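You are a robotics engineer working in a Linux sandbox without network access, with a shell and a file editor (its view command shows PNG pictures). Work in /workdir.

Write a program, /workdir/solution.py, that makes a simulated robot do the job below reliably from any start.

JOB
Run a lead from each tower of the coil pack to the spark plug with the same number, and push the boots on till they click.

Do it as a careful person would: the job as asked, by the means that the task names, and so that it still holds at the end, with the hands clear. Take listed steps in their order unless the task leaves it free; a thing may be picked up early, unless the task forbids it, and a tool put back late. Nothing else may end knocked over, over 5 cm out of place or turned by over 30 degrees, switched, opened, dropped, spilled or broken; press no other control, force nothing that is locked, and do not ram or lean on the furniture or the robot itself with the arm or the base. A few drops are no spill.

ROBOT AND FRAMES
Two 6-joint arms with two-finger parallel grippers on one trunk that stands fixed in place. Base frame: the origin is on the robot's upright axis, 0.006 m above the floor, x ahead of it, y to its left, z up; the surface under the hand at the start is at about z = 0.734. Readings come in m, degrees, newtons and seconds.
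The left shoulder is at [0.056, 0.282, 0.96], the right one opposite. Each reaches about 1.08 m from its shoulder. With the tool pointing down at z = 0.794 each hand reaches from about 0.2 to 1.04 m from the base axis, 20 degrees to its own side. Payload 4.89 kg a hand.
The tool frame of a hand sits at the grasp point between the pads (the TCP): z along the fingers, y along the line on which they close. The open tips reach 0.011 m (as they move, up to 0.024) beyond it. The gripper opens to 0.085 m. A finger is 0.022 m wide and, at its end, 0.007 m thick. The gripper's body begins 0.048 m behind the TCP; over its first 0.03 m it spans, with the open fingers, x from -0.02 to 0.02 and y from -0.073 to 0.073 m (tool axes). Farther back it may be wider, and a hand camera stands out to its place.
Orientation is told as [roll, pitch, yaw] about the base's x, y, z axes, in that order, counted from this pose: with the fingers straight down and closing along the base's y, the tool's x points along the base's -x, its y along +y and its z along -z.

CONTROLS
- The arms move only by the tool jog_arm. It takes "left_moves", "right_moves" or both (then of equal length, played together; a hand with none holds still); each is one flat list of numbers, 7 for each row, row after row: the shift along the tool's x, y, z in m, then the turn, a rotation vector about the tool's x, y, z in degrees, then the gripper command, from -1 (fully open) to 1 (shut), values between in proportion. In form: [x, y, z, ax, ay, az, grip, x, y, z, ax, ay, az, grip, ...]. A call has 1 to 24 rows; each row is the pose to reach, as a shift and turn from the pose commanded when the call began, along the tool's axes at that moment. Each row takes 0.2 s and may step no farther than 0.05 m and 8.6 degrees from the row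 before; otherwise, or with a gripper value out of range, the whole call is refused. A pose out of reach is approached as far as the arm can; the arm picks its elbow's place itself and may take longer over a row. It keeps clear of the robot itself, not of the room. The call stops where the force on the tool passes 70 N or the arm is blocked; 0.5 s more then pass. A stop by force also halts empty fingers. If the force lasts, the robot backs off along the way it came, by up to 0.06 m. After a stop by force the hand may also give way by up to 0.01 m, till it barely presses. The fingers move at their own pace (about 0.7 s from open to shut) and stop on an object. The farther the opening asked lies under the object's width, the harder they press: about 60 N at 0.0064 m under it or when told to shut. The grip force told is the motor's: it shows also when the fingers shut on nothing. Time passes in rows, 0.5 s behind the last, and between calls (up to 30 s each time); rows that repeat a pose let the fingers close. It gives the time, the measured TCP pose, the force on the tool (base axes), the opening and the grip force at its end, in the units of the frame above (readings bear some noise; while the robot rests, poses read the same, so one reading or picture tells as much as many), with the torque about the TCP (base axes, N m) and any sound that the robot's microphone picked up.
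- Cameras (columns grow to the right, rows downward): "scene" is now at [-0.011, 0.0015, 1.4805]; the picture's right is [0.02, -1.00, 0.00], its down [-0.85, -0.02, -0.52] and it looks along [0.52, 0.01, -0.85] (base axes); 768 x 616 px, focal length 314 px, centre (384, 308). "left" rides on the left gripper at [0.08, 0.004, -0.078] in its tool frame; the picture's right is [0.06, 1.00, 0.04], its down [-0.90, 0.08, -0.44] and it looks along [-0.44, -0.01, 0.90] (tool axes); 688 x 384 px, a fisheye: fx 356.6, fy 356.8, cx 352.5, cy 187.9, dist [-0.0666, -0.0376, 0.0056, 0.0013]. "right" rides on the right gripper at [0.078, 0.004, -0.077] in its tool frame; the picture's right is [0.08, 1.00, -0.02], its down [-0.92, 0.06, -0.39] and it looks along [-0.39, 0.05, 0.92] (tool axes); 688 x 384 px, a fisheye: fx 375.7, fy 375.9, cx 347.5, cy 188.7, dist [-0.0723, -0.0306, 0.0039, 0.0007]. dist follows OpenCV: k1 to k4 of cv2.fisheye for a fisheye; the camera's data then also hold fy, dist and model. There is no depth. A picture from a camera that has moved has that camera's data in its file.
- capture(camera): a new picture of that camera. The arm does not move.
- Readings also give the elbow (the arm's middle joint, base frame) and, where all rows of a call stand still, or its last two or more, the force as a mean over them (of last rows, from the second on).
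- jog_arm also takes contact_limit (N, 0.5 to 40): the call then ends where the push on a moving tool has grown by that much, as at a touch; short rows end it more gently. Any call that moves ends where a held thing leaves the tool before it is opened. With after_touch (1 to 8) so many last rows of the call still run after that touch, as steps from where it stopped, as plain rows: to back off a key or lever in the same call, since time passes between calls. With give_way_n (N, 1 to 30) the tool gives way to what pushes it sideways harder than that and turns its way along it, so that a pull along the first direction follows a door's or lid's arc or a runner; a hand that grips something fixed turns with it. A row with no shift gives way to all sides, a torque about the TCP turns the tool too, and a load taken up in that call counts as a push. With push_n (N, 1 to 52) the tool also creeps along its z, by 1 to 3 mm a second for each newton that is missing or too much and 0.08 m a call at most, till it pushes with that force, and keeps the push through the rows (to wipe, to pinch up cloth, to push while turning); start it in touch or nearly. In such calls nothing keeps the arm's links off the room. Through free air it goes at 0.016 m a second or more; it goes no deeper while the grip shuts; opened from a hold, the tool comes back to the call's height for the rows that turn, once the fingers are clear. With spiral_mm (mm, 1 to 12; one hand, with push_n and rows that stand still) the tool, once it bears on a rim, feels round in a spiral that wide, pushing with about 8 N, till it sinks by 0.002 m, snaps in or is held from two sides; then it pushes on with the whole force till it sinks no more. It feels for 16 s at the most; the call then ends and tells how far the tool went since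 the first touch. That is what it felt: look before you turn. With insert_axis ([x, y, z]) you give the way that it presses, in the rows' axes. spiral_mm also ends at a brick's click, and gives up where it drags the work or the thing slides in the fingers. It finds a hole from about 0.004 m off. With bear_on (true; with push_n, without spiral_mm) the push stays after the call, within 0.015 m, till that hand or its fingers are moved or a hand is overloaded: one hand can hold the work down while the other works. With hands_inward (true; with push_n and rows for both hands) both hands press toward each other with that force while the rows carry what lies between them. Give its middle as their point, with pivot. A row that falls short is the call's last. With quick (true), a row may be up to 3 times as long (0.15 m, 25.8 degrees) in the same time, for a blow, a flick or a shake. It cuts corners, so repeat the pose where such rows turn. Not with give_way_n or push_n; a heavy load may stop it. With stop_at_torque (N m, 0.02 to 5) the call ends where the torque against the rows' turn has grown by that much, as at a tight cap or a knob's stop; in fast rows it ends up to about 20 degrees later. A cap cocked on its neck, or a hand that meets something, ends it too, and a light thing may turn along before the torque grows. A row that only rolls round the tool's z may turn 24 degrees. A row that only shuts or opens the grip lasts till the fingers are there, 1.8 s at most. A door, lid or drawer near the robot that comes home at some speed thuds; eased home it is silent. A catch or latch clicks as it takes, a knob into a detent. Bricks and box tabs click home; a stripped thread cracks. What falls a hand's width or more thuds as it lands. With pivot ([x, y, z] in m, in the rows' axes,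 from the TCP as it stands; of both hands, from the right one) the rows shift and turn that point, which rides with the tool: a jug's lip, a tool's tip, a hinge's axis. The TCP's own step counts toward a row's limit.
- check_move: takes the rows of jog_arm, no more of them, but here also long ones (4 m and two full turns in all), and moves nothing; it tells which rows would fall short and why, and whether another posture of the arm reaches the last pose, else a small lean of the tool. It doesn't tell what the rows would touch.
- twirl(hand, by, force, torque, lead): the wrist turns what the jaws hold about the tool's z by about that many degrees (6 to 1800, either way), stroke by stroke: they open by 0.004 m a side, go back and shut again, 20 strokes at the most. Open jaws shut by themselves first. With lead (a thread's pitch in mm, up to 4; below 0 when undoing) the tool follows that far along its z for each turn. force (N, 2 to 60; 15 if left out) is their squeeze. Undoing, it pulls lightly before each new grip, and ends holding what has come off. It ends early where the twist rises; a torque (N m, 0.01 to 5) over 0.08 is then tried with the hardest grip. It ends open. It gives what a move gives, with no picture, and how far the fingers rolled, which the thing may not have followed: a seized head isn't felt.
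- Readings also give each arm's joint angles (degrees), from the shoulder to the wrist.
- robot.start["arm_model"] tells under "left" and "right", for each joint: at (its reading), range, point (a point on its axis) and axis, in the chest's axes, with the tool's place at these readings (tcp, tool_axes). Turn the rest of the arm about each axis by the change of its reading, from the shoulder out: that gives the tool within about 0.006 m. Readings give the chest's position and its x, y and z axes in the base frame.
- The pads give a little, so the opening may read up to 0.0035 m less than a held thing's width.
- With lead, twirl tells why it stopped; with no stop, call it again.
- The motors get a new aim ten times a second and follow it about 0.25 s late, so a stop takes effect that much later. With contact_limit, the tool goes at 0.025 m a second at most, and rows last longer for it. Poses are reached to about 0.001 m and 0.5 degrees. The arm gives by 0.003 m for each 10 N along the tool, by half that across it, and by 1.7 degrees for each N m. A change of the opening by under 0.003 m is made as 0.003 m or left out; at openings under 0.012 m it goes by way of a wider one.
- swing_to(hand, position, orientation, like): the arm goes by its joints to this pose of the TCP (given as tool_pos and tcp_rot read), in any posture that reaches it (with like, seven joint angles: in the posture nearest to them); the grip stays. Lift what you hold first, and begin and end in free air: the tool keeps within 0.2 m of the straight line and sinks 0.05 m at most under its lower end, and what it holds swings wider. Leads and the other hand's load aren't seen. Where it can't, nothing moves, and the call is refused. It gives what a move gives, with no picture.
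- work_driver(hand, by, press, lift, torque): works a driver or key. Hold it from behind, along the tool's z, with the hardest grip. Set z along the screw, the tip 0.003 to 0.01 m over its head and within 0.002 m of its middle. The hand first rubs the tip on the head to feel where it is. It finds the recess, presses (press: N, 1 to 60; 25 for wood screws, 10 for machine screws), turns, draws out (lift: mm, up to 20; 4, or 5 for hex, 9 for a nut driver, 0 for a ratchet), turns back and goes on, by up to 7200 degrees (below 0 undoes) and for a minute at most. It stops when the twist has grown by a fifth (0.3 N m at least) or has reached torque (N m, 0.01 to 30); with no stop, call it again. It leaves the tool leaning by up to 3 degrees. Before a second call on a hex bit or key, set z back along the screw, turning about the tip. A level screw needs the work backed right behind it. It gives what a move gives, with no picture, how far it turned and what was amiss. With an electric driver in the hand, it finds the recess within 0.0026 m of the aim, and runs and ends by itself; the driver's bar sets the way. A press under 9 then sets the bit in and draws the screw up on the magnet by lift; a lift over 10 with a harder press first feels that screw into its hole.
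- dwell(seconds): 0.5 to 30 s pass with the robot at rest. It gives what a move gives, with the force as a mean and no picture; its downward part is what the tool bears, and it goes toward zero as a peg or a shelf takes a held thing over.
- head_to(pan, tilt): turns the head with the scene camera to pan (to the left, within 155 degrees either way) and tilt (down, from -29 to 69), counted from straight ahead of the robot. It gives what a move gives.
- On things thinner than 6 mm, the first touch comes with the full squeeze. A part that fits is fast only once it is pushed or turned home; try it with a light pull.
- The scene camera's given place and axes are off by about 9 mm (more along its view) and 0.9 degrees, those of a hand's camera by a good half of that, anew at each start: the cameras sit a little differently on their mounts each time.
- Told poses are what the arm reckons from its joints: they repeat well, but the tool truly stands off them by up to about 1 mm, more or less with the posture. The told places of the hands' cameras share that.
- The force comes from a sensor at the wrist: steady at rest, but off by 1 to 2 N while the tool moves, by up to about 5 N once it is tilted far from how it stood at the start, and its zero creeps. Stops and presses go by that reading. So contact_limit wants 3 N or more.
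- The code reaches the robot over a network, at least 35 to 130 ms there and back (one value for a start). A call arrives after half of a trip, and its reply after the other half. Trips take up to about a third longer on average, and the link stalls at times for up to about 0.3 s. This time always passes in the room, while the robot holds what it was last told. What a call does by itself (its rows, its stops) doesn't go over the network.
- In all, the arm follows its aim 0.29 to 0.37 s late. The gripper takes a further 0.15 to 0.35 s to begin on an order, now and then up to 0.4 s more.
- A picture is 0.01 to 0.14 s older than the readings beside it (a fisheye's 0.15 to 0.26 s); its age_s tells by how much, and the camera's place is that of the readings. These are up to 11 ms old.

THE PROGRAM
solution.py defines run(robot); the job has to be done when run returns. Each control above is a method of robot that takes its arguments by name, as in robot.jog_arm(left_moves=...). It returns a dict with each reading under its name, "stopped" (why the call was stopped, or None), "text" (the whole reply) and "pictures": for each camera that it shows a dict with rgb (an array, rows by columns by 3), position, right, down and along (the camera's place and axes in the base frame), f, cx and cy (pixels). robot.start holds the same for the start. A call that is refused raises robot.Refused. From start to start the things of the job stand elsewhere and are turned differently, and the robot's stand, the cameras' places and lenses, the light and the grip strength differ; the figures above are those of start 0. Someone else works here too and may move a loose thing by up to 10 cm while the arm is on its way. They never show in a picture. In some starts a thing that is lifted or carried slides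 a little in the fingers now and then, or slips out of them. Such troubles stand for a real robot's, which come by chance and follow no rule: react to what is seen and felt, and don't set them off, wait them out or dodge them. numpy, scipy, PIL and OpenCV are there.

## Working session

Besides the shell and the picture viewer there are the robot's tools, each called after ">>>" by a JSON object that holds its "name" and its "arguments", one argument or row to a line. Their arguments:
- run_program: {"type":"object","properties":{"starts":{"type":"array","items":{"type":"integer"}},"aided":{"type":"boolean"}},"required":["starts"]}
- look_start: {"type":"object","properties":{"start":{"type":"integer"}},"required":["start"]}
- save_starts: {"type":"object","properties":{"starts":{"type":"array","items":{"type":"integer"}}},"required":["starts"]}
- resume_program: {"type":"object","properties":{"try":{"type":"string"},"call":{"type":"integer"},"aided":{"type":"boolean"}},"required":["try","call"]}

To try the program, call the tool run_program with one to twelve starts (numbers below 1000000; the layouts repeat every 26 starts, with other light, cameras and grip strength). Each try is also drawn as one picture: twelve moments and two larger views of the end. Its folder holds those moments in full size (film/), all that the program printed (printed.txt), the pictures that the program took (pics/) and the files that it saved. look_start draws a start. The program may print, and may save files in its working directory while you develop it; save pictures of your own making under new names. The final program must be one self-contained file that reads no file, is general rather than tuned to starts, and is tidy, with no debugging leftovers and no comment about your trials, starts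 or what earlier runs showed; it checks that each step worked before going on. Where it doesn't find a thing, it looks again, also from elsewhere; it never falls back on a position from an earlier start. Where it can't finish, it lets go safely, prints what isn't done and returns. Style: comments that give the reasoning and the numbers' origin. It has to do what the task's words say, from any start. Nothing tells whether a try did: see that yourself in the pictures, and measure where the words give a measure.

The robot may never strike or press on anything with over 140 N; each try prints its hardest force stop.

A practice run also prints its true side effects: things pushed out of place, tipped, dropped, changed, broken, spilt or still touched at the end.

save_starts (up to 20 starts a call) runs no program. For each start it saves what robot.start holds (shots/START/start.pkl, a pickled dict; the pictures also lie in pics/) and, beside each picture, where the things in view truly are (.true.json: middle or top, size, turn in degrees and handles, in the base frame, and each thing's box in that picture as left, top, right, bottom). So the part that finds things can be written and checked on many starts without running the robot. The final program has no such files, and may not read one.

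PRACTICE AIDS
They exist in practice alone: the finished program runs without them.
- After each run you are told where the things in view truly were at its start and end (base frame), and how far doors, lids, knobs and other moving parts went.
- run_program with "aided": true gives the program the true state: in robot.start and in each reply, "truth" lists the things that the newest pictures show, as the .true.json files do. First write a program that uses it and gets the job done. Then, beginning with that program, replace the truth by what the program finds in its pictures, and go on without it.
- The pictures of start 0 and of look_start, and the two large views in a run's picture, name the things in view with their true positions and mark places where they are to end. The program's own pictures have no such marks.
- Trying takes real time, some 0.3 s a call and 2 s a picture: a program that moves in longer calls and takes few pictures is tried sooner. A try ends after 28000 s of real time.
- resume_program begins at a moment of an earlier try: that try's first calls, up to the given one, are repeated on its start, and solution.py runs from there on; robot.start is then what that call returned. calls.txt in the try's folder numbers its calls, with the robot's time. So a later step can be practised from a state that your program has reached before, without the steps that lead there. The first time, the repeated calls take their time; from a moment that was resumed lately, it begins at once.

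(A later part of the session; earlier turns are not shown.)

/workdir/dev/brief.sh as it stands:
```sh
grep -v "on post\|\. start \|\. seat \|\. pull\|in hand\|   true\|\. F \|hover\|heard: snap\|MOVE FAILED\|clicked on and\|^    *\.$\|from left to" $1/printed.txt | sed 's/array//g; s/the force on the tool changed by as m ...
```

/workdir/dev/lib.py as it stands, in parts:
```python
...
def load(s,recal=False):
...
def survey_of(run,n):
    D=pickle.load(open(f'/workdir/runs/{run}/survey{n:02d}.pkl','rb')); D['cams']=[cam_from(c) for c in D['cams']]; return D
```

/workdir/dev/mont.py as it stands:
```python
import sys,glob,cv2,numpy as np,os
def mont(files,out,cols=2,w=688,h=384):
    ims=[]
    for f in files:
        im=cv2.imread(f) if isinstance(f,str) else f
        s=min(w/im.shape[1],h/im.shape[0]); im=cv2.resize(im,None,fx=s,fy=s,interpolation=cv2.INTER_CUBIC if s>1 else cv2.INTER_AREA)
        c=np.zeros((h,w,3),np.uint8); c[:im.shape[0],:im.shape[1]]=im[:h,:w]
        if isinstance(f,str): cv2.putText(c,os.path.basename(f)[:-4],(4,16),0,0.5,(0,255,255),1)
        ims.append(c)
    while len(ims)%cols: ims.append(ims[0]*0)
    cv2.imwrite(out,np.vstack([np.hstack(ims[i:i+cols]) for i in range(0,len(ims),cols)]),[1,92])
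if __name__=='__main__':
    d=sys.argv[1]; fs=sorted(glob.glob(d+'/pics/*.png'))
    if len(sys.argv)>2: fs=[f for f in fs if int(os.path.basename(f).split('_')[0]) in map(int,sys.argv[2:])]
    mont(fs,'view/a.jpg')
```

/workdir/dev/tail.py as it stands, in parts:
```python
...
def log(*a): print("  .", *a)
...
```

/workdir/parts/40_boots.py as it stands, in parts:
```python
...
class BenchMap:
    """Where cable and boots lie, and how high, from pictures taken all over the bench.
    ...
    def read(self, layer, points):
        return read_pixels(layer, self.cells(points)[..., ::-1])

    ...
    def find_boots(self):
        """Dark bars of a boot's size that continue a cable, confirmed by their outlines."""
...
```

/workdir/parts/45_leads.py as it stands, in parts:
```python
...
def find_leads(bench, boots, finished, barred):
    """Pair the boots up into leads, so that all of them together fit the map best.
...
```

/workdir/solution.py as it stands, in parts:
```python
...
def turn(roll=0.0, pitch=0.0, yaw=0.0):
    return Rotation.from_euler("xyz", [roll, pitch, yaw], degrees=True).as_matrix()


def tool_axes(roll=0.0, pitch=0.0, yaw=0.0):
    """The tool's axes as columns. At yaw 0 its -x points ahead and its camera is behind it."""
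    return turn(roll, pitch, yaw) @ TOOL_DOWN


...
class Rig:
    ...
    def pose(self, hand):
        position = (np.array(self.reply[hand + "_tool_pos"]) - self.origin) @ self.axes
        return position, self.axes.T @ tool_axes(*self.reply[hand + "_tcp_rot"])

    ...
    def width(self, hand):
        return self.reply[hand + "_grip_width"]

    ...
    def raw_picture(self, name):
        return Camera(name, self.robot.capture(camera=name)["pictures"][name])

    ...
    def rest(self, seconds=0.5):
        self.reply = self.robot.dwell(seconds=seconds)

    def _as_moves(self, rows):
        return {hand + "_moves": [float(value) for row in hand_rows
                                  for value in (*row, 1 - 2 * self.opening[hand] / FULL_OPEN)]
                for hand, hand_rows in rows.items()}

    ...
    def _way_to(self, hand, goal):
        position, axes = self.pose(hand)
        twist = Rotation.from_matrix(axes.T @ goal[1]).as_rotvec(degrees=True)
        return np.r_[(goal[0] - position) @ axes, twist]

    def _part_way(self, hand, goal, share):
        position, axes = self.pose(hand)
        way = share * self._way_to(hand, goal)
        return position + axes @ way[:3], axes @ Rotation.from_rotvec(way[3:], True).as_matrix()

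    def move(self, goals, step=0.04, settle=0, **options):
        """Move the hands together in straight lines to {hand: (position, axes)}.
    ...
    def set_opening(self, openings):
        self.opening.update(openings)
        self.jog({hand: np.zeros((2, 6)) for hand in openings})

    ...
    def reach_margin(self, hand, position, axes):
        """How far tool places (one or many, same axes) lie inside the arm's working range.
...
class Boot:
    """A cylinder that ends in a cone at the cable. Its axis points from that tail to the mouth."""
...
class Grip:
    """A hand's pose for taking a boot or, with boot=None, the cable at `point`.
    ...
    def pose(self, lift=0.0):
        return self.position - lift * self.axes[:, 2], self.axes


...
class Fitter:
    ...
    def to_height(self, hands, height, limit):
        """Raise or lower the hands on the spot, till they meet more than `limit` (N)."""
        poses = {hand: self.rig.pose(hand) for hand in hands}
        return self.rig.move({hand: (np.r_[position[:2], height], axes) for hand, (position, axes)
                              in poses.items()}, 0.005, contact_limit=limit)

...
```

```bash
cd /workdir; ls -d runs/015*; ls runs/015_start0 2>/dev/null | head; free -g; nproc; df -h . | tail -1; du -sh runs/015*; for s in 9; do echo "#### $s"; sh dev/brief.sh runs/015_start$s | head -90; done
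```

```text
runs/015_start0
runs/015_start1
runs/015_start10
runs/015_start12
runs/015_start19
runs/015_start2
runs/015_start3
runs/015_start4
runs/015_start5
runs/015_start6
runs/015_start8
runs/015_start9
map00.png
map01.png
pics
printed.txt
solution.py
survey00.pkl
survey01.pkl
               total        used        free      shared  buff/cache   available
Mem:               3           0           2           0           0           3
Swap:              0           0           0
2
/dev/vda        252G  5.6G   76G   7% /
41M	runs/015_start0
31M	runs/015_start1
40M	runs/015_start10
221M	runs/015_start12
273M	runs/015_start19
180M	runs/015_start2
31M	runs/015_start3
57M	runs/015_start4
41M	runs/015_start5
41M	runs/015_start6
56M	runs/015_start8
423M	runs/015_start9
#### 9
=== survey 0 robot 36 real 106
 . L 0.488 [[-0.121 0.109 0.009] 76 [-0.151 -0.42 0.019] -86]
 . L 0.481 [[-0.306 0.257 0.011] 72 [-0.232 -0.235 0.009] -52]
 . L 0.487 [[-0.224 0.034 0.009] 101 [-0.134 -0.491 0.01 ] -80]
 . L 0.325 [None [-0.011 -0.383 0.01 ] -73]
 . ready [0 0 2 1] waiting [0 1 3]
 . moves [0.008 0 2 0.294 2 2 0.135 1 1 0.115 3 1 0.109 3 1]
 . step 0 ['left' [-0.121 0.109 0.009] 76 0.0 True 'right' [-0.151 -0.42 0.019] -86 0.0 True] [[-0.265 0.031] 101 [-0.068 -0.462] -61]
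 . widths [0.018 0.018] [[-0.7257 -0.5687 0.3 ] [0.6214 0.4732 1.2 ]]
=== survey 1 robot 98 real 207
 . L 0.48 [[-0.306 0.256 0.012] 72 [-0.232 -0.235 0.009] -52]
 . L 0.486 [[-0.222 0.011 0.009] 110 [-0.156 -0.511 0.009] -92]
 . L 0.489 [[-0.266 0.031 0.009] 101 [-0.071 -0.465 0.009] -64]
 . L 0.326 [None [-0.011 -0.383 0.01 ] -73]
 . ready [1 0 2 1] waiting [0 3]
 . moves [0.005 1 2 0.137 0 1 0.093 3 1 0.087 3 1]
 . step 1 ['left' [-0.222 0.011 0.009] 110 0.0 True 'right' [-0.156 -0.511 0.009] -92 0.0 True] [[-0.219 0.053] 105 [-0.199 -0.473] -97]
 . widths [0.018 0.0176] [[ 0.5994 -0.0264 0.4 ] [-0.2953 0.1131 0.5 ]]
=== survey 2 robot 293 real 2603
 . L 0.488 [[-0.266 0.03 0.009] 101 [-0.071 -0.465 0.009] -63]
 . L 0.486 [[-0.218 0.053 0.009] 105 [-0.199 -0.473 0.009] -98]
 . L 0.481 [[-0.306 0.256 0.012] 72 [-0.232 -0.235 0.009] -52]
 . L 0.327 [None [-0.011 -0.383 0.01 ] -73]
 . ready [1 0 0 1] waiting [2 3]
 . moves [0.141 2 1 0.092 3 1 0.086 3 1]
 . step 3 ['right' [-0.044 -0.214 0.006] -83 5 False] [[-0.156 -0.375] -78]
 . widths [0.0065] [[-0.2646 0.8124 0.2 ]]
=== survey 3 robot 352 real 2683
 . L 0.489 [[-0.267 0.03 0.009] 104 [-0.094 -0.476 0.009] -72]
 . L 0.481 [[-0.306 0.256 0.012] 72 [-0.232 -0.235 0.009] -52]
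 . L 0.486 [[-0.218 0.053 0.009] 105 [-0.199 -0.473 0.009] -98]
 . L 0.328 [[-0.142 -0.175 0.01 ] 81 [-0.088 -0.541 0.009] -69]
 . ready [2 0 3 0] waiting [1 3]
 . moves [0.001 2 2 -0.02 3 2 0.168 0 1 0.152 1 1]
 . step 3 ['left' [-0.142 -0.175 0.01 ] 81 0.0 True 'right' [-0.088 -0.541 0.009] -69 0.0 True] [[-0.288 -0.238] 86 [-0.203 -0.597] -64]
 . widths [0.018 0.018] [[-0.0955 0.1043 0.1 ] [ 0.0999 -0.0044 0.7 ]]
=== survey 4 robot 408 real 2756
 . L 0.481 [[-0.306 0.256 0.012] 72 [-0.232 -0.235 0.009] -52]
 . L 0.487 [[-0.218 0.053 0.009] 105 [-0.199 -0.473 0.009] -98]
 . L 0.488 [[-0.267 0.03 0.009] 103 [-0.093 -0.476 0.009] -72]
 . L 0.331 [[-0.285 -0.238 0.01 ] 91 [-0.202 -0.599 0.009] -65]
 . ready [1 0 3 0 2 1] waiting [0]
 . moves [0.143 0 1]
 . step 0 ['right' [-0.301 -0.149 0.004] -51 0 False] [[-0.161 -0.109] -76]
 . widths [0.005] [[1.1473 1.0506 3.3 ]]
 . REPLY 446.0 None ['heard: thud thud'] ['left' [-0.1398 0.0999 0.2204] [ 0.3 0.5 -0.5] 0.0853 'right' [-0.1414 -0.4206 0.2212] [0.2 0.9 0.7] 0.0853]
=== survey 5 robot 462 real 2826
 . L 0.487 [[-0.218 0.055 0.009] 96 [-0.198 -0.473 0.009] -100]
 . L 0.488 [[-0.266 0.031 0.009] 106 [-0.093 -0.476 0.01 ] -71]
 . L 0.331 [[-0.285 -0.238 0.01 ] 91 [-0.202 -0.599 0.009] -64]
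 . ready [0 0 2 0 1 1] waiting []
 . step 0 ['left' [-0.218 0.055 0.009] 96 0.0 True 'right' [-0.198 -0.473 0.009] -100 0.0 True] None
 . widths [0.018 0.018] [[ 0.404 0.0823 -0.5 ] [-1.0901 0.2481 1.5 ]]
 . seated left 1 17 30.1 [-0.6949 0.1307 -1. ]
 . seated right 1 22 29.9 [-3.041 -0.8672 0.2 ]
=== survey 6 robot 578 real 2979
 . L 0.49 [[-0.266 0.031 0.009] 106 [-0.093 -0.475 0.009] -70]
 . L 0.331 [[-0.285 -0.238 0.009] 91 [-0.201 -0.599 0.009] -65]
 . L 0.113 [None None]
 . ready [0 0 1 0] waiting [2]
 . moves [-0.006 0 2 0.044 2 1 0.043 2 1]
 . step 0 ['left' [-0.266 0.031 0.009] 106 0.0 True 'right' [-0.093 -0.475 0.009] -70 0.0 True] [[-0.271 0.022] 96 [-0.188 -0.507] -80]
 . widths [0.018 0.018] [[-0.3217 -0.4863 -0.4 ] [-0.2086 -0.191 0.1 ]]
 . REPLY 608.4 stopped in row 18 right hand: CONTACT [] ['left' [-0.2713 0.0225 0.0329] [ 0.1 -0.2 0.1] 0.018 'right' [-0.1879 -0.5074 0.0332] [ 0.3 -1.2 0.5] 0.018]
=== survey 7 robot 634 real 3046
 . L 0.488 [[-0.271 0.02 0.009] 95 [-0.187 -0.507 0.01 ] -76]
 . L 0.331 [[-0.285 -0.238 0.01 ] 91 [-0.201 -0.599 0.009] -65]
 . ready [0 0 1 0] waiting []
 . step 0 ['left' [-0.271 0.02 0.009] 95 0.0 True 'right' [-0.187 -0.507 0.01 ] -76 0.0 True] None
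 . widths [0.018 0.018] [[ 0.0132 0.2997 -0.7 ] [-0.4907 0.2218 -0.5 ]]
 . seated left 1 22 31.7 [-0.3996 0.0176 -0.5 ]
 . seated right 1 20 29.3 [ 1.6576 -3.276 -2.5 ]
=== survey 8 robot 747 real 3222
 . L 0.331 [[-0.285 -0.238 0.009] 91 [-0.201 -0.599 0.009] -64]
 . ready [0 0] waiting []
 . step 0 ['left' [-0.285 -0.238 0.009] 91 0.0 True 'right' [-0.201 -0.599 0.009] -64 0.0 True] None
 . widths [0.018 0.018] [[-0.2865 0.3129 -1.2 ] [-0.2174 -0.3908 -0.3 ]]
 . seated left 1 14 30.0 [-0.5104 4.3266 0.3 ]
 . seated right 1 34 30.0 [-1.694 0.1746 -1.6 ]
=== survey 9 robot 862 real 3391
 . ready [] waiting []
 . moves []
 . step None None None
=== survey 10 robot 884 real 3417
 . ready [] waiting []
 . moves []
 . step None None None
=== survey 11 robot 906 real 3444
 . ready [] waiting []
 . moves []
```

```bash
cd /workdir && for s in 0 1 3 4 5 6 8 10 2 12 19; do echo "#### $s $(grep '===' runs/015_start$s/printed.txt | head -5 | cut -c12- | tr '\n' ';')"; ls -l --time-style=full-iso runs/015_start$s/printed.txt | cut -c25-70; done; tail -3 runs/015_start0/printed.txt | cut -c1-300; cat > dev/t14.py <<'EOF'
import resource
m=lambda t:print(t,resource.getrusage(0).ru_maxrss//1024,'MB',round(resource.getrusage(0).ru_utime,1))
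exec(open('/workdir/dev/lib.py').read()); m('import')
D=survey_of('015_start12',0); m('load')
M=BenchMap(D['cams'],D['clear']); m('map')
B=M.find_boots(); m('boots')
find_leads(M,B,[],lambda a,b:False); m('leads')
M=BenchMap(D['cams'],D['clear']); m('map2')
EOF
python3 dev/t14.py
```

```text
#### 0 0 robot 36 real 111;1 robot 91 real 180;
 1517 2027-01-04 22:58:59.322243598 +0000 runs
#### 1 0 robot 36 real 114;
 1054 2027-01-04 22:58:13.410241661 +0000 runs
#### 3 0 robot 34 real 111;
 1039 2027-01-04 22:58:14.438241704 +0000 runs
#### 4 0 robot 35 real 89;1 robot 86 real 162;2 robot 136 real 2597;
 2484 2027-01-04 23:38:37.186343892 +0000 runs
#### 5 0 robot 38 real 126;1 robot 97 real 206;
 1716 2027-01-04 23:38:13.410342889 +0000 runs
#### 6 0 robot 35 real 127;1 robot 95 real 2574;
 1744 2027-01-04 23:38:37.670343912 +0000 runs
#### 8 0 robot 35 real 83;1 robot 95 real 166;2 robot 144 real 2592;
 2720 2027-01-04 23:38:34.778343790 +0000 runs
#### 10 0 robot 34 real 124;1 robot 92 real 2563;
 1853 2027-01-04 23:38:30.978343630 +0000 runs
#### 2 0 robot 37 real 99;1 robot 97 real 172;2 robot 236 real 2596;3 robot 369 real 2760;4 robot 491 real 2920;
 24615 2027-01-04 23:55:23.474386335 +0000 run
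#### 12 0 robot 35 real 113;1 robot 154 real 2552;2 robot 226 real 2625;3 robot 277 real 2686;4 robot 334 real 2764;
 22742 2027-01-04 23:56:29.742389130 +0000 run
#### 19 0 robot 36 real 118;1 robot 196 real 2575;2 robot 272 real 2671;3 robot 328 real 2742;4 robot 382 real 2810;
 25345 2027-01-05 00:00:47.974400022 +0000 run
  . ready [(0, 0)] waiting [0, 2, 3]
  . moves [(-0.005, 0, 2), (0.136, 1, 1), (0.043, 1, 1), (0.099, 2, 1), (0.108, 3, 1)]
  . step 0 [('left', array([-0.184,  0.175,  0.009]), 112, 0.0, True), ('right', array([-0.118, -0.353,  0.009]), -87, 0.0, True)] [(array([-0.158,  0.157]), 102), (array([-0.185, -0.374]), -97)]
import 94 MB 0.5
load 105 MB 0.5
map 505 MB 2.3
boots 505 MB 3.3
leads 505 MB 3.7
map2 592 MB 5.3
```

```bash
cd /workdir && awk '$0 ~ /./' runs/015_start9/calls.txt | awk '{print substr($0,1,110)}' | sed -n '150,200p' | grep -v capture; ls runs/015_start9/pics | sed -n '75,100p' | tr '\n' ' '; ls runs/015_start9/film
```

```text
150 388.9 s jog_arm
151 392.0 s jog_arm
152 394.4 s jog_arm
155 397.2 s jog_arm
158 399.9 s jog_arm
161 402.7 s jog_arm
164 405.2 s jog_arm
167 407.9 s jog_arm
170 415.7 s jog_arm
171 417.9 s jog_arm
172 421.2 s jog_arm
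173 423.0 s jog_arm
174 424.9 s jog_arm
175 426.9 s jog_arm
176 428.1 s jog_arm
177 433.8 s jog_arm
178 436.0 s jog_arm
179 437.6 s jog_arm
180 439.1 s jog_arm
181 441.4 s jog_arm
182 442.8 s jog_arm
183 446.0 s jog_arm
184 448.4 s jog_arm
187 451.1 s jog_arm
190 453.9 s jog_arm
193 456.8 s jog_arm
196 459.4 s jog_arm
199 462.1 s jog_arm
075_right.json 075_right.png 077_left.json 077_left.png 078_right.json 078_right.png 080_left.json 080_left.png 081_right.json 081_right.png 084_left.json 084_left.png 085_right.json 085_right.png 089_left.json 089_left.png 090_right.json 090_right.png 110_left.json 110_left.png 111_right.json 111_right.png 113_left.json 113_left.png 114_right.json 114_right.png 00_0s.png
01_20s.png
02_78s.png
03_109s.png
04_220s.png
05_305s.png
06_427s.png
07_531s.png
08_733s.png
09_904s.png
10_1175s.png
11_1242s.png
```

```bash
cd /workdir && python3 - <<'EOF'
import sys; sys.path.insert(0,'dev')
from mont import mont
import cv2,glob
r='runs/015_start9/'
f=cv2.imread(r+'film/06_427s.png'); print(f.shape)
mont([r+'map04.png',r+'map05.png',r+'pics/162_left.png',r+'pics/163_right.png',f[200:450,160:610],r+'pics/168_left.png'],'view/a.jpg',2,688,384)
EOF
```

```text
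(400, 640, 3)[ WARN:0@0.024] global loadsave.cpp:275 findDecoder imread_('runs/015_start9/pics/162_left.png'): can't open/read file: check file path/integrity
Traceback (most recent call last):
  File "<stdin>", line 6, in <module>
  File "/workdir/dev/mont.py", line 6, in mont
    s=min(w/im.shape[1],h/im.shape[0]); im=cv2.resize(im,None,fx=s,fy=s,interpolation=cv2.INTER_CUBIC if s>1 else cv2.INTER_AREA)
            ^^^^^^^^
AttributeError: 'NoneType' object has no attribute 'shape'
```

View /workdir/view/a.jpg

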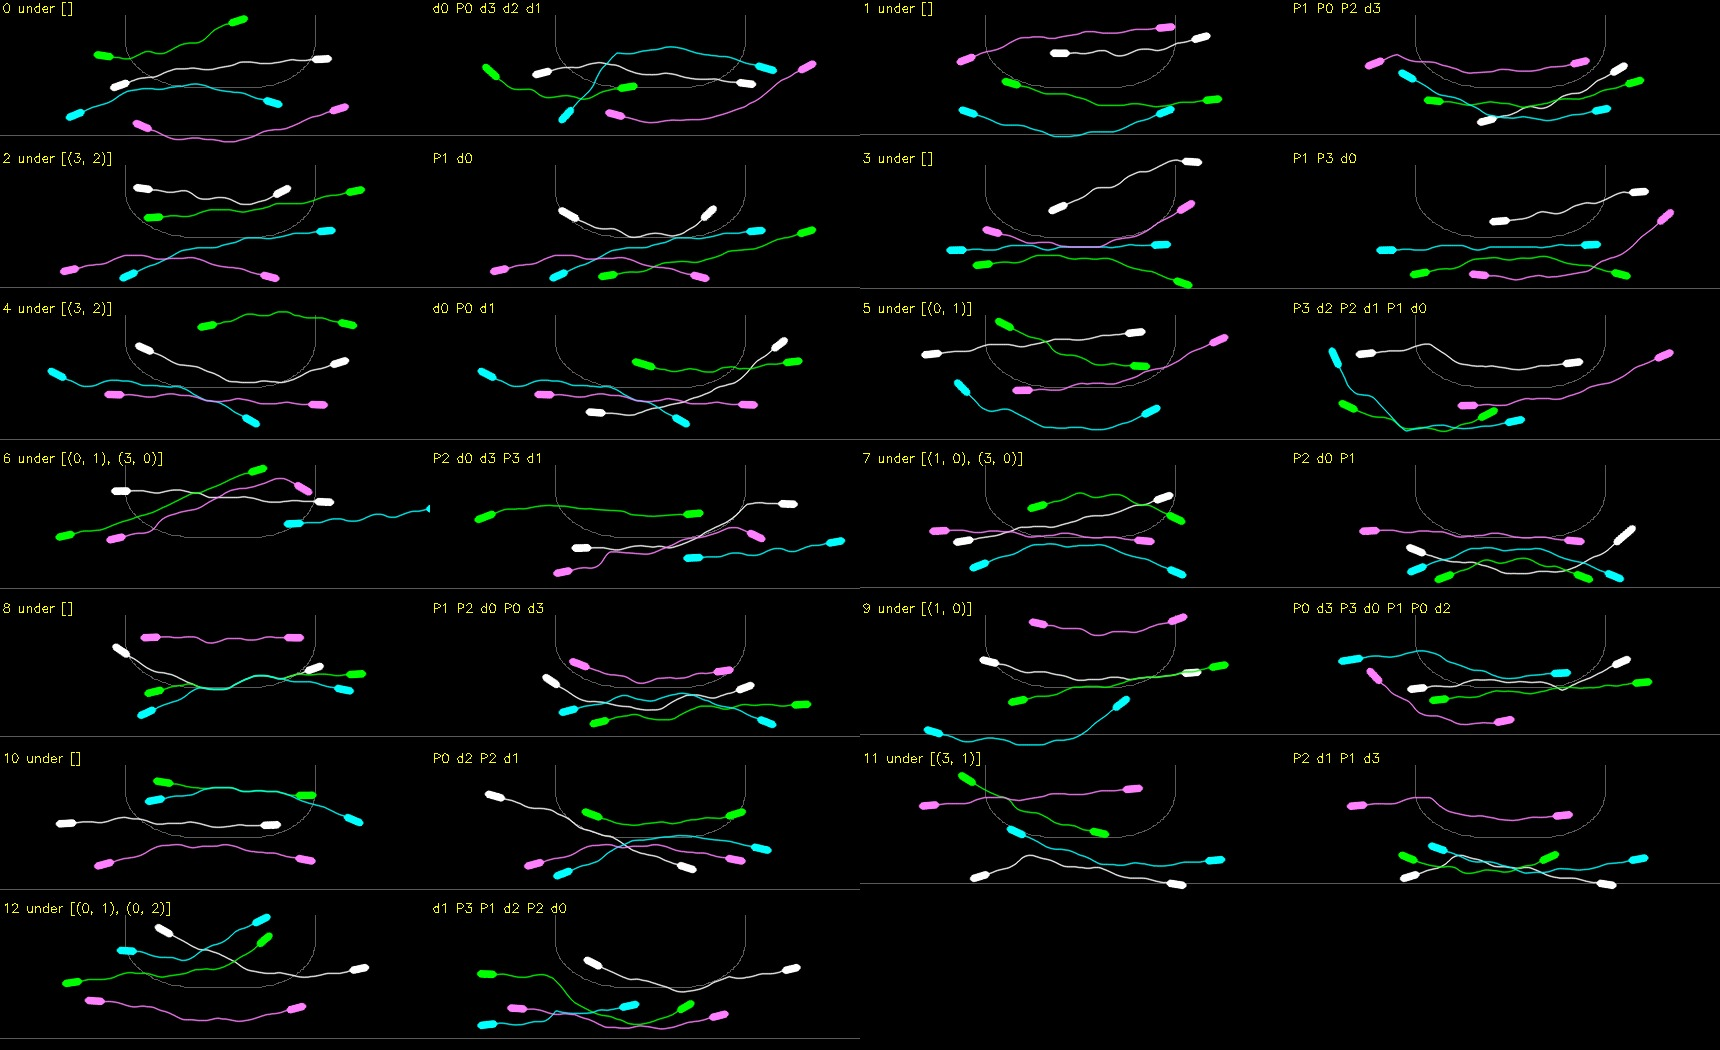

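```bash
cd /workdir && ls shots | tr '\n' ' '; cat > dev/resume.py <<'EOF'

def resumed(robot,run_name,n):
    """Fitter as it was after survey n of an earlier try."""
    import glob
    now=robot.start; s=int(run_name.split('start')[1])
    p=f'/workdir/runs/{run_name}/start.pkl'
    start=pickle.load(open(p,'rb')) if glob.glob(p) else pickle.load(open(sorted(glob.glob(f'/workdir/runs/0[01]?_start{s}/data.pkl'))[-1],'rb'))['start']
    class Proxy:
        def __getattr__(self,k): return start if k=='start' else getattr(robot,k)
    F=Fitter(Proxy()); D=pickle.load(open(f'/workdir/runs/{run_name}/survey{n:02d}.pkl','rb'))
    F.rig.reply=now; F.rig.origin,F.rig.axes,F.rig.mount_error=D['origin'],D['axes'],D['mount']; F.__dict__.update(D['state'])
    return F
EOF
cat > dev/x.py <<'EOF'

def run(robot):
    F=resumed(robot,'015_start9',4); rig=F.rig; rig.opening['right']=0
    robot.head_to(pan=10,tilt=66); rig.rest()
    p,R=rig.pose('right'); log(p,rig.width('right')); rig.raw_picture('scene')
    rig.move({'right':(np.r_[p[:2],.045],R)},.005,contact_limit=12); rig.raw_picture('scene')
    goal=(np.array([-.161,-.109,.045]),tool_axes(yaw=-76))
    for k in (3,2,1):
        rig.move({'right':rig._part_way('right',goal,1/k)},.005,contact_limit=12); rig.raw_picture('scene')
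    F.to_height(['right'],.034,6); rig.raw_picture('scene')
EOF
cat parts/*.py dev/tail.py dev/resume.py dev/x.py > solution.py
```

```text
0 1 10 11 12 13 14 15 16 17 18 19 2 20 21 22 23 24 25 26 27 28 29 3 30 31 32 33 34 35 36 37 38 39 4 40 41 42 43 44 45 46 47 48 49 5 50 51 52 53 54 55 56 57 58 59 6 60 62 63 64 65 7 8 9 
```

>>> {"name": "resume_program", "arguments": {
  "try": "015_start9",
  "call": 174,
  "aided": true
}}

```text
start 9: the program ran to its end; ended at 440 s after 13 calls; force stops 0; side effects: wj lead1 is still touched; wj lead2 is still touched; picture: runs/016_start9/film.png
truly, at the start (base frame, m): plug lead middle [0.223, 0.161, 0.738]; lead boot middle [0.23, 0.416, 0.756], turned 130.0 degrees; lead boot middle [0.324, -0.07, 0.754], turned 38.0 degrees; plug lead middle [0.379, -0.062, 0.751]; lead boot middle [0.322, 0.197, 0.754], turned -167.0 degrees; lead boot middle [0.435, -0.321, 0.754], turned -176.0 degrees; plug lead middle [0.397, 0.013, 0.754]; lead boot middle [0.421, 0.276, 0.754], turned 170.0 degrees; lead boot middle [0.414, -0.25, 0.763], turned 21.0 degrees; plug lead middle [0.518, -0.028, 0.75]; lead boot middle [0.53, 0.156, 0.754], turned -12.0 degrees; lead boot middle [0.553, -0.208, 0.754], turned -162.0 degrees; lead chart middle [0.792, -0.169, 0.877], turned -82.0 degrees
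truly, at the end (base frame, m): plug lead middle [0.271, 0.117, 0.72]; lead boot middle [0.121, 0.174, 0.555], turned -162.0 degrees; lead boot middle [0.437, -0.04, 0.754], turned 27.0 degrees; plug lead middle [0.376, -0.042, 0.752]; lead boot middle [0.329, 0.217, 0.754], turned 14.0 degrees; lead boot middle [0.371, -0.305, 0.754], turned 176.0 degrees; plug lead middle [0.374, -0.057, 0.75]; lead boot middle [0.28, 0.192, 0.754], turned -163.0 degrees; lead boot middle [0.474, -0.304, 0.754], turned 23.0 degrees; plug lead middle [0.303, -0.26, 0.75]; lead boot middle [0.272, -0.078, 0.754], turned 3.0 degrees; lead boot middle [0.371, -0.431, 0.754], turned -152.0 degrees
  . [-0.3    -0.1481  0.0245] 0.005
```

```bash
cd /workdir && python3 - <<'EOF'
import sys; sys.path.insert(0,'dev')
from mont import mont
import cv2,glob
mont([cv2.imread(f)[150:420,200:560] for f in sorted(glob.glob('runs/016_start9/pics/*scene.png'))[-6:]],'view/a.jpg',3,520,390)
EOF
```

```text
(no output)
```

View /workdir/view/a.jpg

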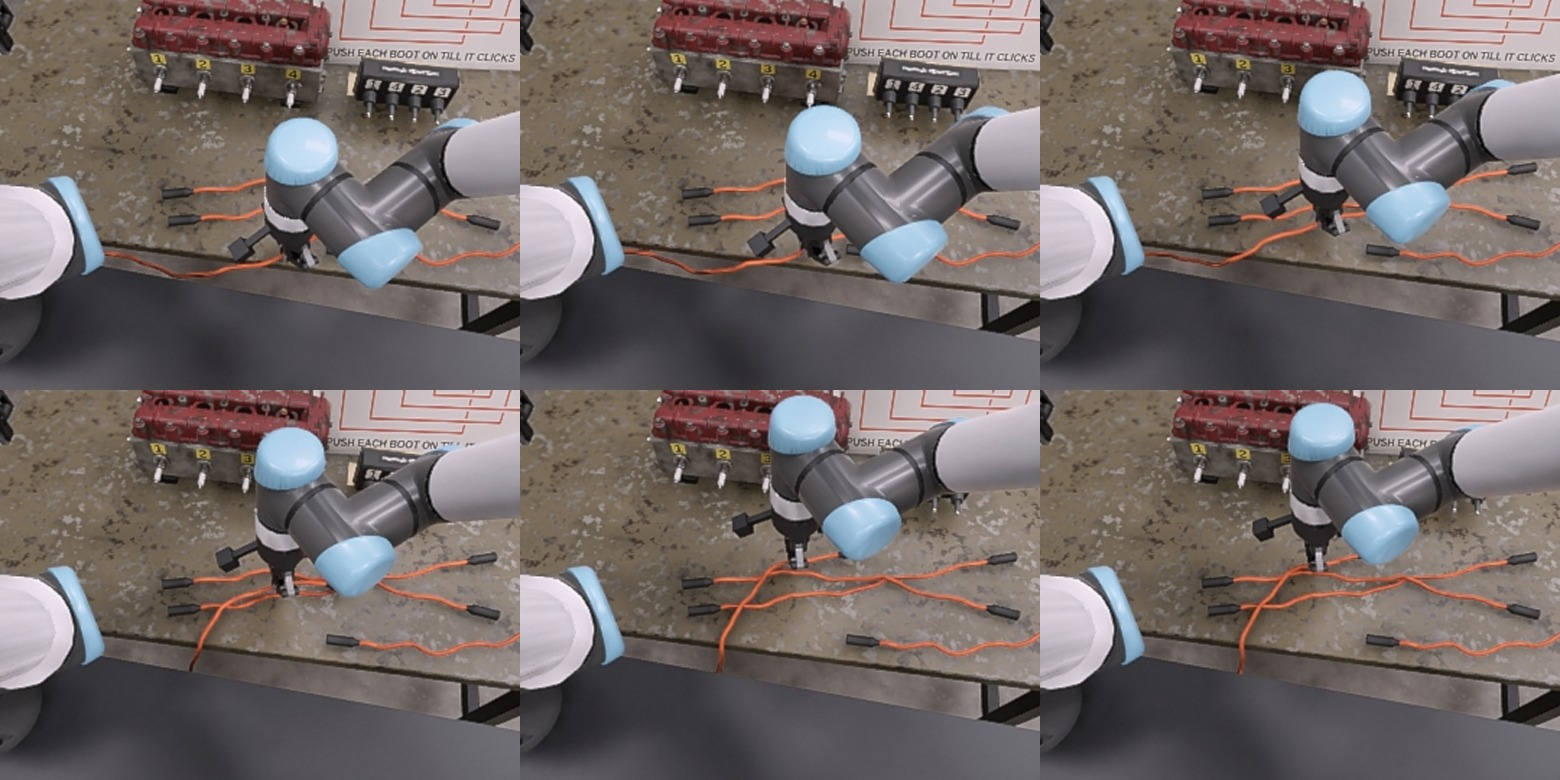

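```bash
cd /workdir && cat > dev/x.py <<'EOF'

def run(robot):
    F=resumed(robot,'015_start9',4); rig=F.rig; rig.opening['right']=0
    rig.opening['left']=.028; rig.set_opening({'left':.028})
    for xb in (0,.01,.02):
      for lean in (0,8,16,24,-16):
        b=Boot([-0.306+xb,0.256,0.011],turn(yaw=72)[:,0]); g=Grip('left',b.centre,72,lean,b)
        r=robot.check_move(**rig._as_moves({'left':[rig._way_to('left',g.pose(.1)),rig._way_to('left',g.pose())]}))
        log(xb,lean,(rig.origin+rig.axes@g.position).round(3),rig.reach_margin('left',g.position+.2*Z,g.axes).round(3),[l[:130] for l in r['text'].split('\n') if not l.startswith(('left','right','chest','head','time','stops so'))])
    robot.head_to(pan=10,tilt=60); rig.rest()
    def pic():
        o=robot.capture(camera='scene'); log([((np.array(x['centre'])-rig.origin)@rig.axes).round(3).tolist() for x in o['truth'] if x['name']=='lead boot'][:2])
    p,R=rig.pose('right'); pic()
    rig.move({'right':(np.r_[p[:2],.1],R)},.005); pic()
    rig.move({'right':(np.array([-.2,-.2,.2]),tool_axes(yaw=-60))},.01); pic()
    rig.move({'right':(np.array([-.18,-.2,.33]),tool_axes(yaw=-60))},.01); pic()
    rig.move({'right':(np.array([-.18,-.2,.42]),tool_axes(yaw=-60))},.01); rig.rest(2); pic()
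    rig.move({'right':(np.array([-.18,-.3,.04]),tool_axes(yaw=-60))},.01); pic()
EOF
cat parts/*.py dev/tail.py dev/resume.py dev/x.py > solution.py
```

```text
(no output)
```

>>> {"name": "resume_program", "arguments": {
  "try": "015_start9",
  "call": 174,
  "aided": true
}}

```text
start 9: the program ran to its end; ended at 458 s after 31 calls; force stops 0; side effects: wj lead1 is still touched; picture: runs/017_start9/film.png
truly, at the start (base frame, m): plug lead middle [0.223, 0.161, 0.738]; lead boot middle [0.23, 0.416, 0.756], turned 130.0 degrees; lead boot middle [0.324, -0.07, 0.754], turned 38.0 degrees; plug lead middle [0.379, -0.062, 0.751]; lead boot middle [0.322, 0.197, 0.754], turned -167.0 degrees; lead boot middle [0.435, -0.321, 0.754], turned -176.0 degrees; plug lead middle [0.397, 0.013, 0.754]; lead boot middle [0.421, 0.276, 0.754], turned 170.0 degrees; lead boot middle [0.414, -0.25, 0.763], turned 21.0 degrees; plug lead middle [0.518, -0.028, 0.75]; lead boot middle [0.53, 0.156, 0.754], turned -12.0 degrees; lead boot middle [0.553, -0.208, 0.754], turned -162.0 degrees; lead chart middle [0.792, -0.169, 0.877], turned -82.0 degrees
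truly, at the end (base frame, m): plug lead middle [0.271, -0.056, 0.717]; lead boot middle [0.143, 0.031, 0.541], turned 173.0 degrees; lead boot middle [0.453, -0.214, 0.756], turned 57.0 degrees; plug lead middle [0.376, -0.042, 0.752]; lead boot middle [0.327, 0.216, 0.754], turned 17.0 degrees; lead boot middle [0.369, -0.305, 0.754], turned 174.0 degrees; plug lead middle [0.373, -0.057, 0.75]; lead boot middle [0.279, 0.192, 0.754], turned 20.0 degrees; lead boot middle [0.474, -0.303, 0.754], turned 21.0 degrees; plug lead middle [0.303, -0.26, 0.75]; lead boot middle [0.273, -0.078, 0.754], turned -177.0 degrees; lead boot middle [0.371, -0.431, 0.754], turned -155.0 degrees; lead chart middle [0.792, -0.169, 0.877], turned -82.0 degrees
  . 0 0 [0.23  0.417 0.773] -0.085 []
  . 0 8 [0.232 0.416 0.773] -0.034 []
  . 0 16 [0.235 0.415 0.774] 0.012 []
  . 0 24 [0.239 0.414 0.776] 0.056 ['every row is in reach']
  . 0 -16 [0.225 0.418 0.774] -0.173 []
  . 0.01 0 [0.24  0.417 0.773] -0.07 []
  . 0.01 8 [0.242 0.416 0.773] -0.021 []
  . 0.01 16 [0.245 0.416 0.774] 0.024 []
  . 0.01 24 [0.249 0.415 0.776] 0.067 ['every row is in reach']
  . 0.01 -16 [0.235 0.418 0.774] -0.173 []
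  . 0.02 0 [0.25  0.418 0.773] -0.055 []
  . 0.02 8 [0.252 0.417 0.773] -0.009 []
  . 0.02 16 [0.255 0.416 0.774] 0.035 []
  . 0.02 24 [0.259 0.415 0.776] 0.079 ['every row is in reach']
  . 0.02 -16 [0.245 0.419 0.774] -0.173 []
  . [[-0.307, 0.255, 0.011], [-0.238, -0.238, 0.009]]
  . [[-0.317, 0.257, 0.009], [-0.248, -0.241, 0.058]]
  . [[-0.308, 0.167, 0.014], [-0.16, -0.299, 0.163]]
  . [[-0.278, 0.083, 0.025], [-0.126, -0.294, 0.31]]
  . [[-0.23, -0.072, 0.03], [-0.121, -0.291, 0.4]]
  . [[-0.407, -0.106, -0.199], [-0.111, -0.384, 0.011]]
```

```bash
cd /workdir && cut -c1-200 runs/017_start9/printed.txt | head -8; python3 - <<'EOF'
import sys; sys.path.insert(0,'dev')
from mont import mont
import cv2,glob
mont([cv2.imread(f)[130:450,170:590] for f in sorted(glob.glob('runs/017_start9/pics/*scene.png'))[-6:]],'view/a.jpg',3,480,366)
EOF
```

```text
  . 0 0 [0.23  0.417 0.773] -0.085 []
  . 0 8 [0.232 0.416 0.773] -0.034 []
  . 0 16 [0.235 0.415 0.774] 0.012 []
  . 0 24 [0.239 0.414 0.776] 0.056 ['every row is in reach']
  . 0 -16 [0.225 0.418 0.774] -0.173 []
  . 0.01 0 [0.24  0.417 0.773] -0.07 []
  . 0.01 8 [0.242 0.416 0.773] -0.021 []
  . 0.01 16 [0.245 0.416 0.774] 0.024 []
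```

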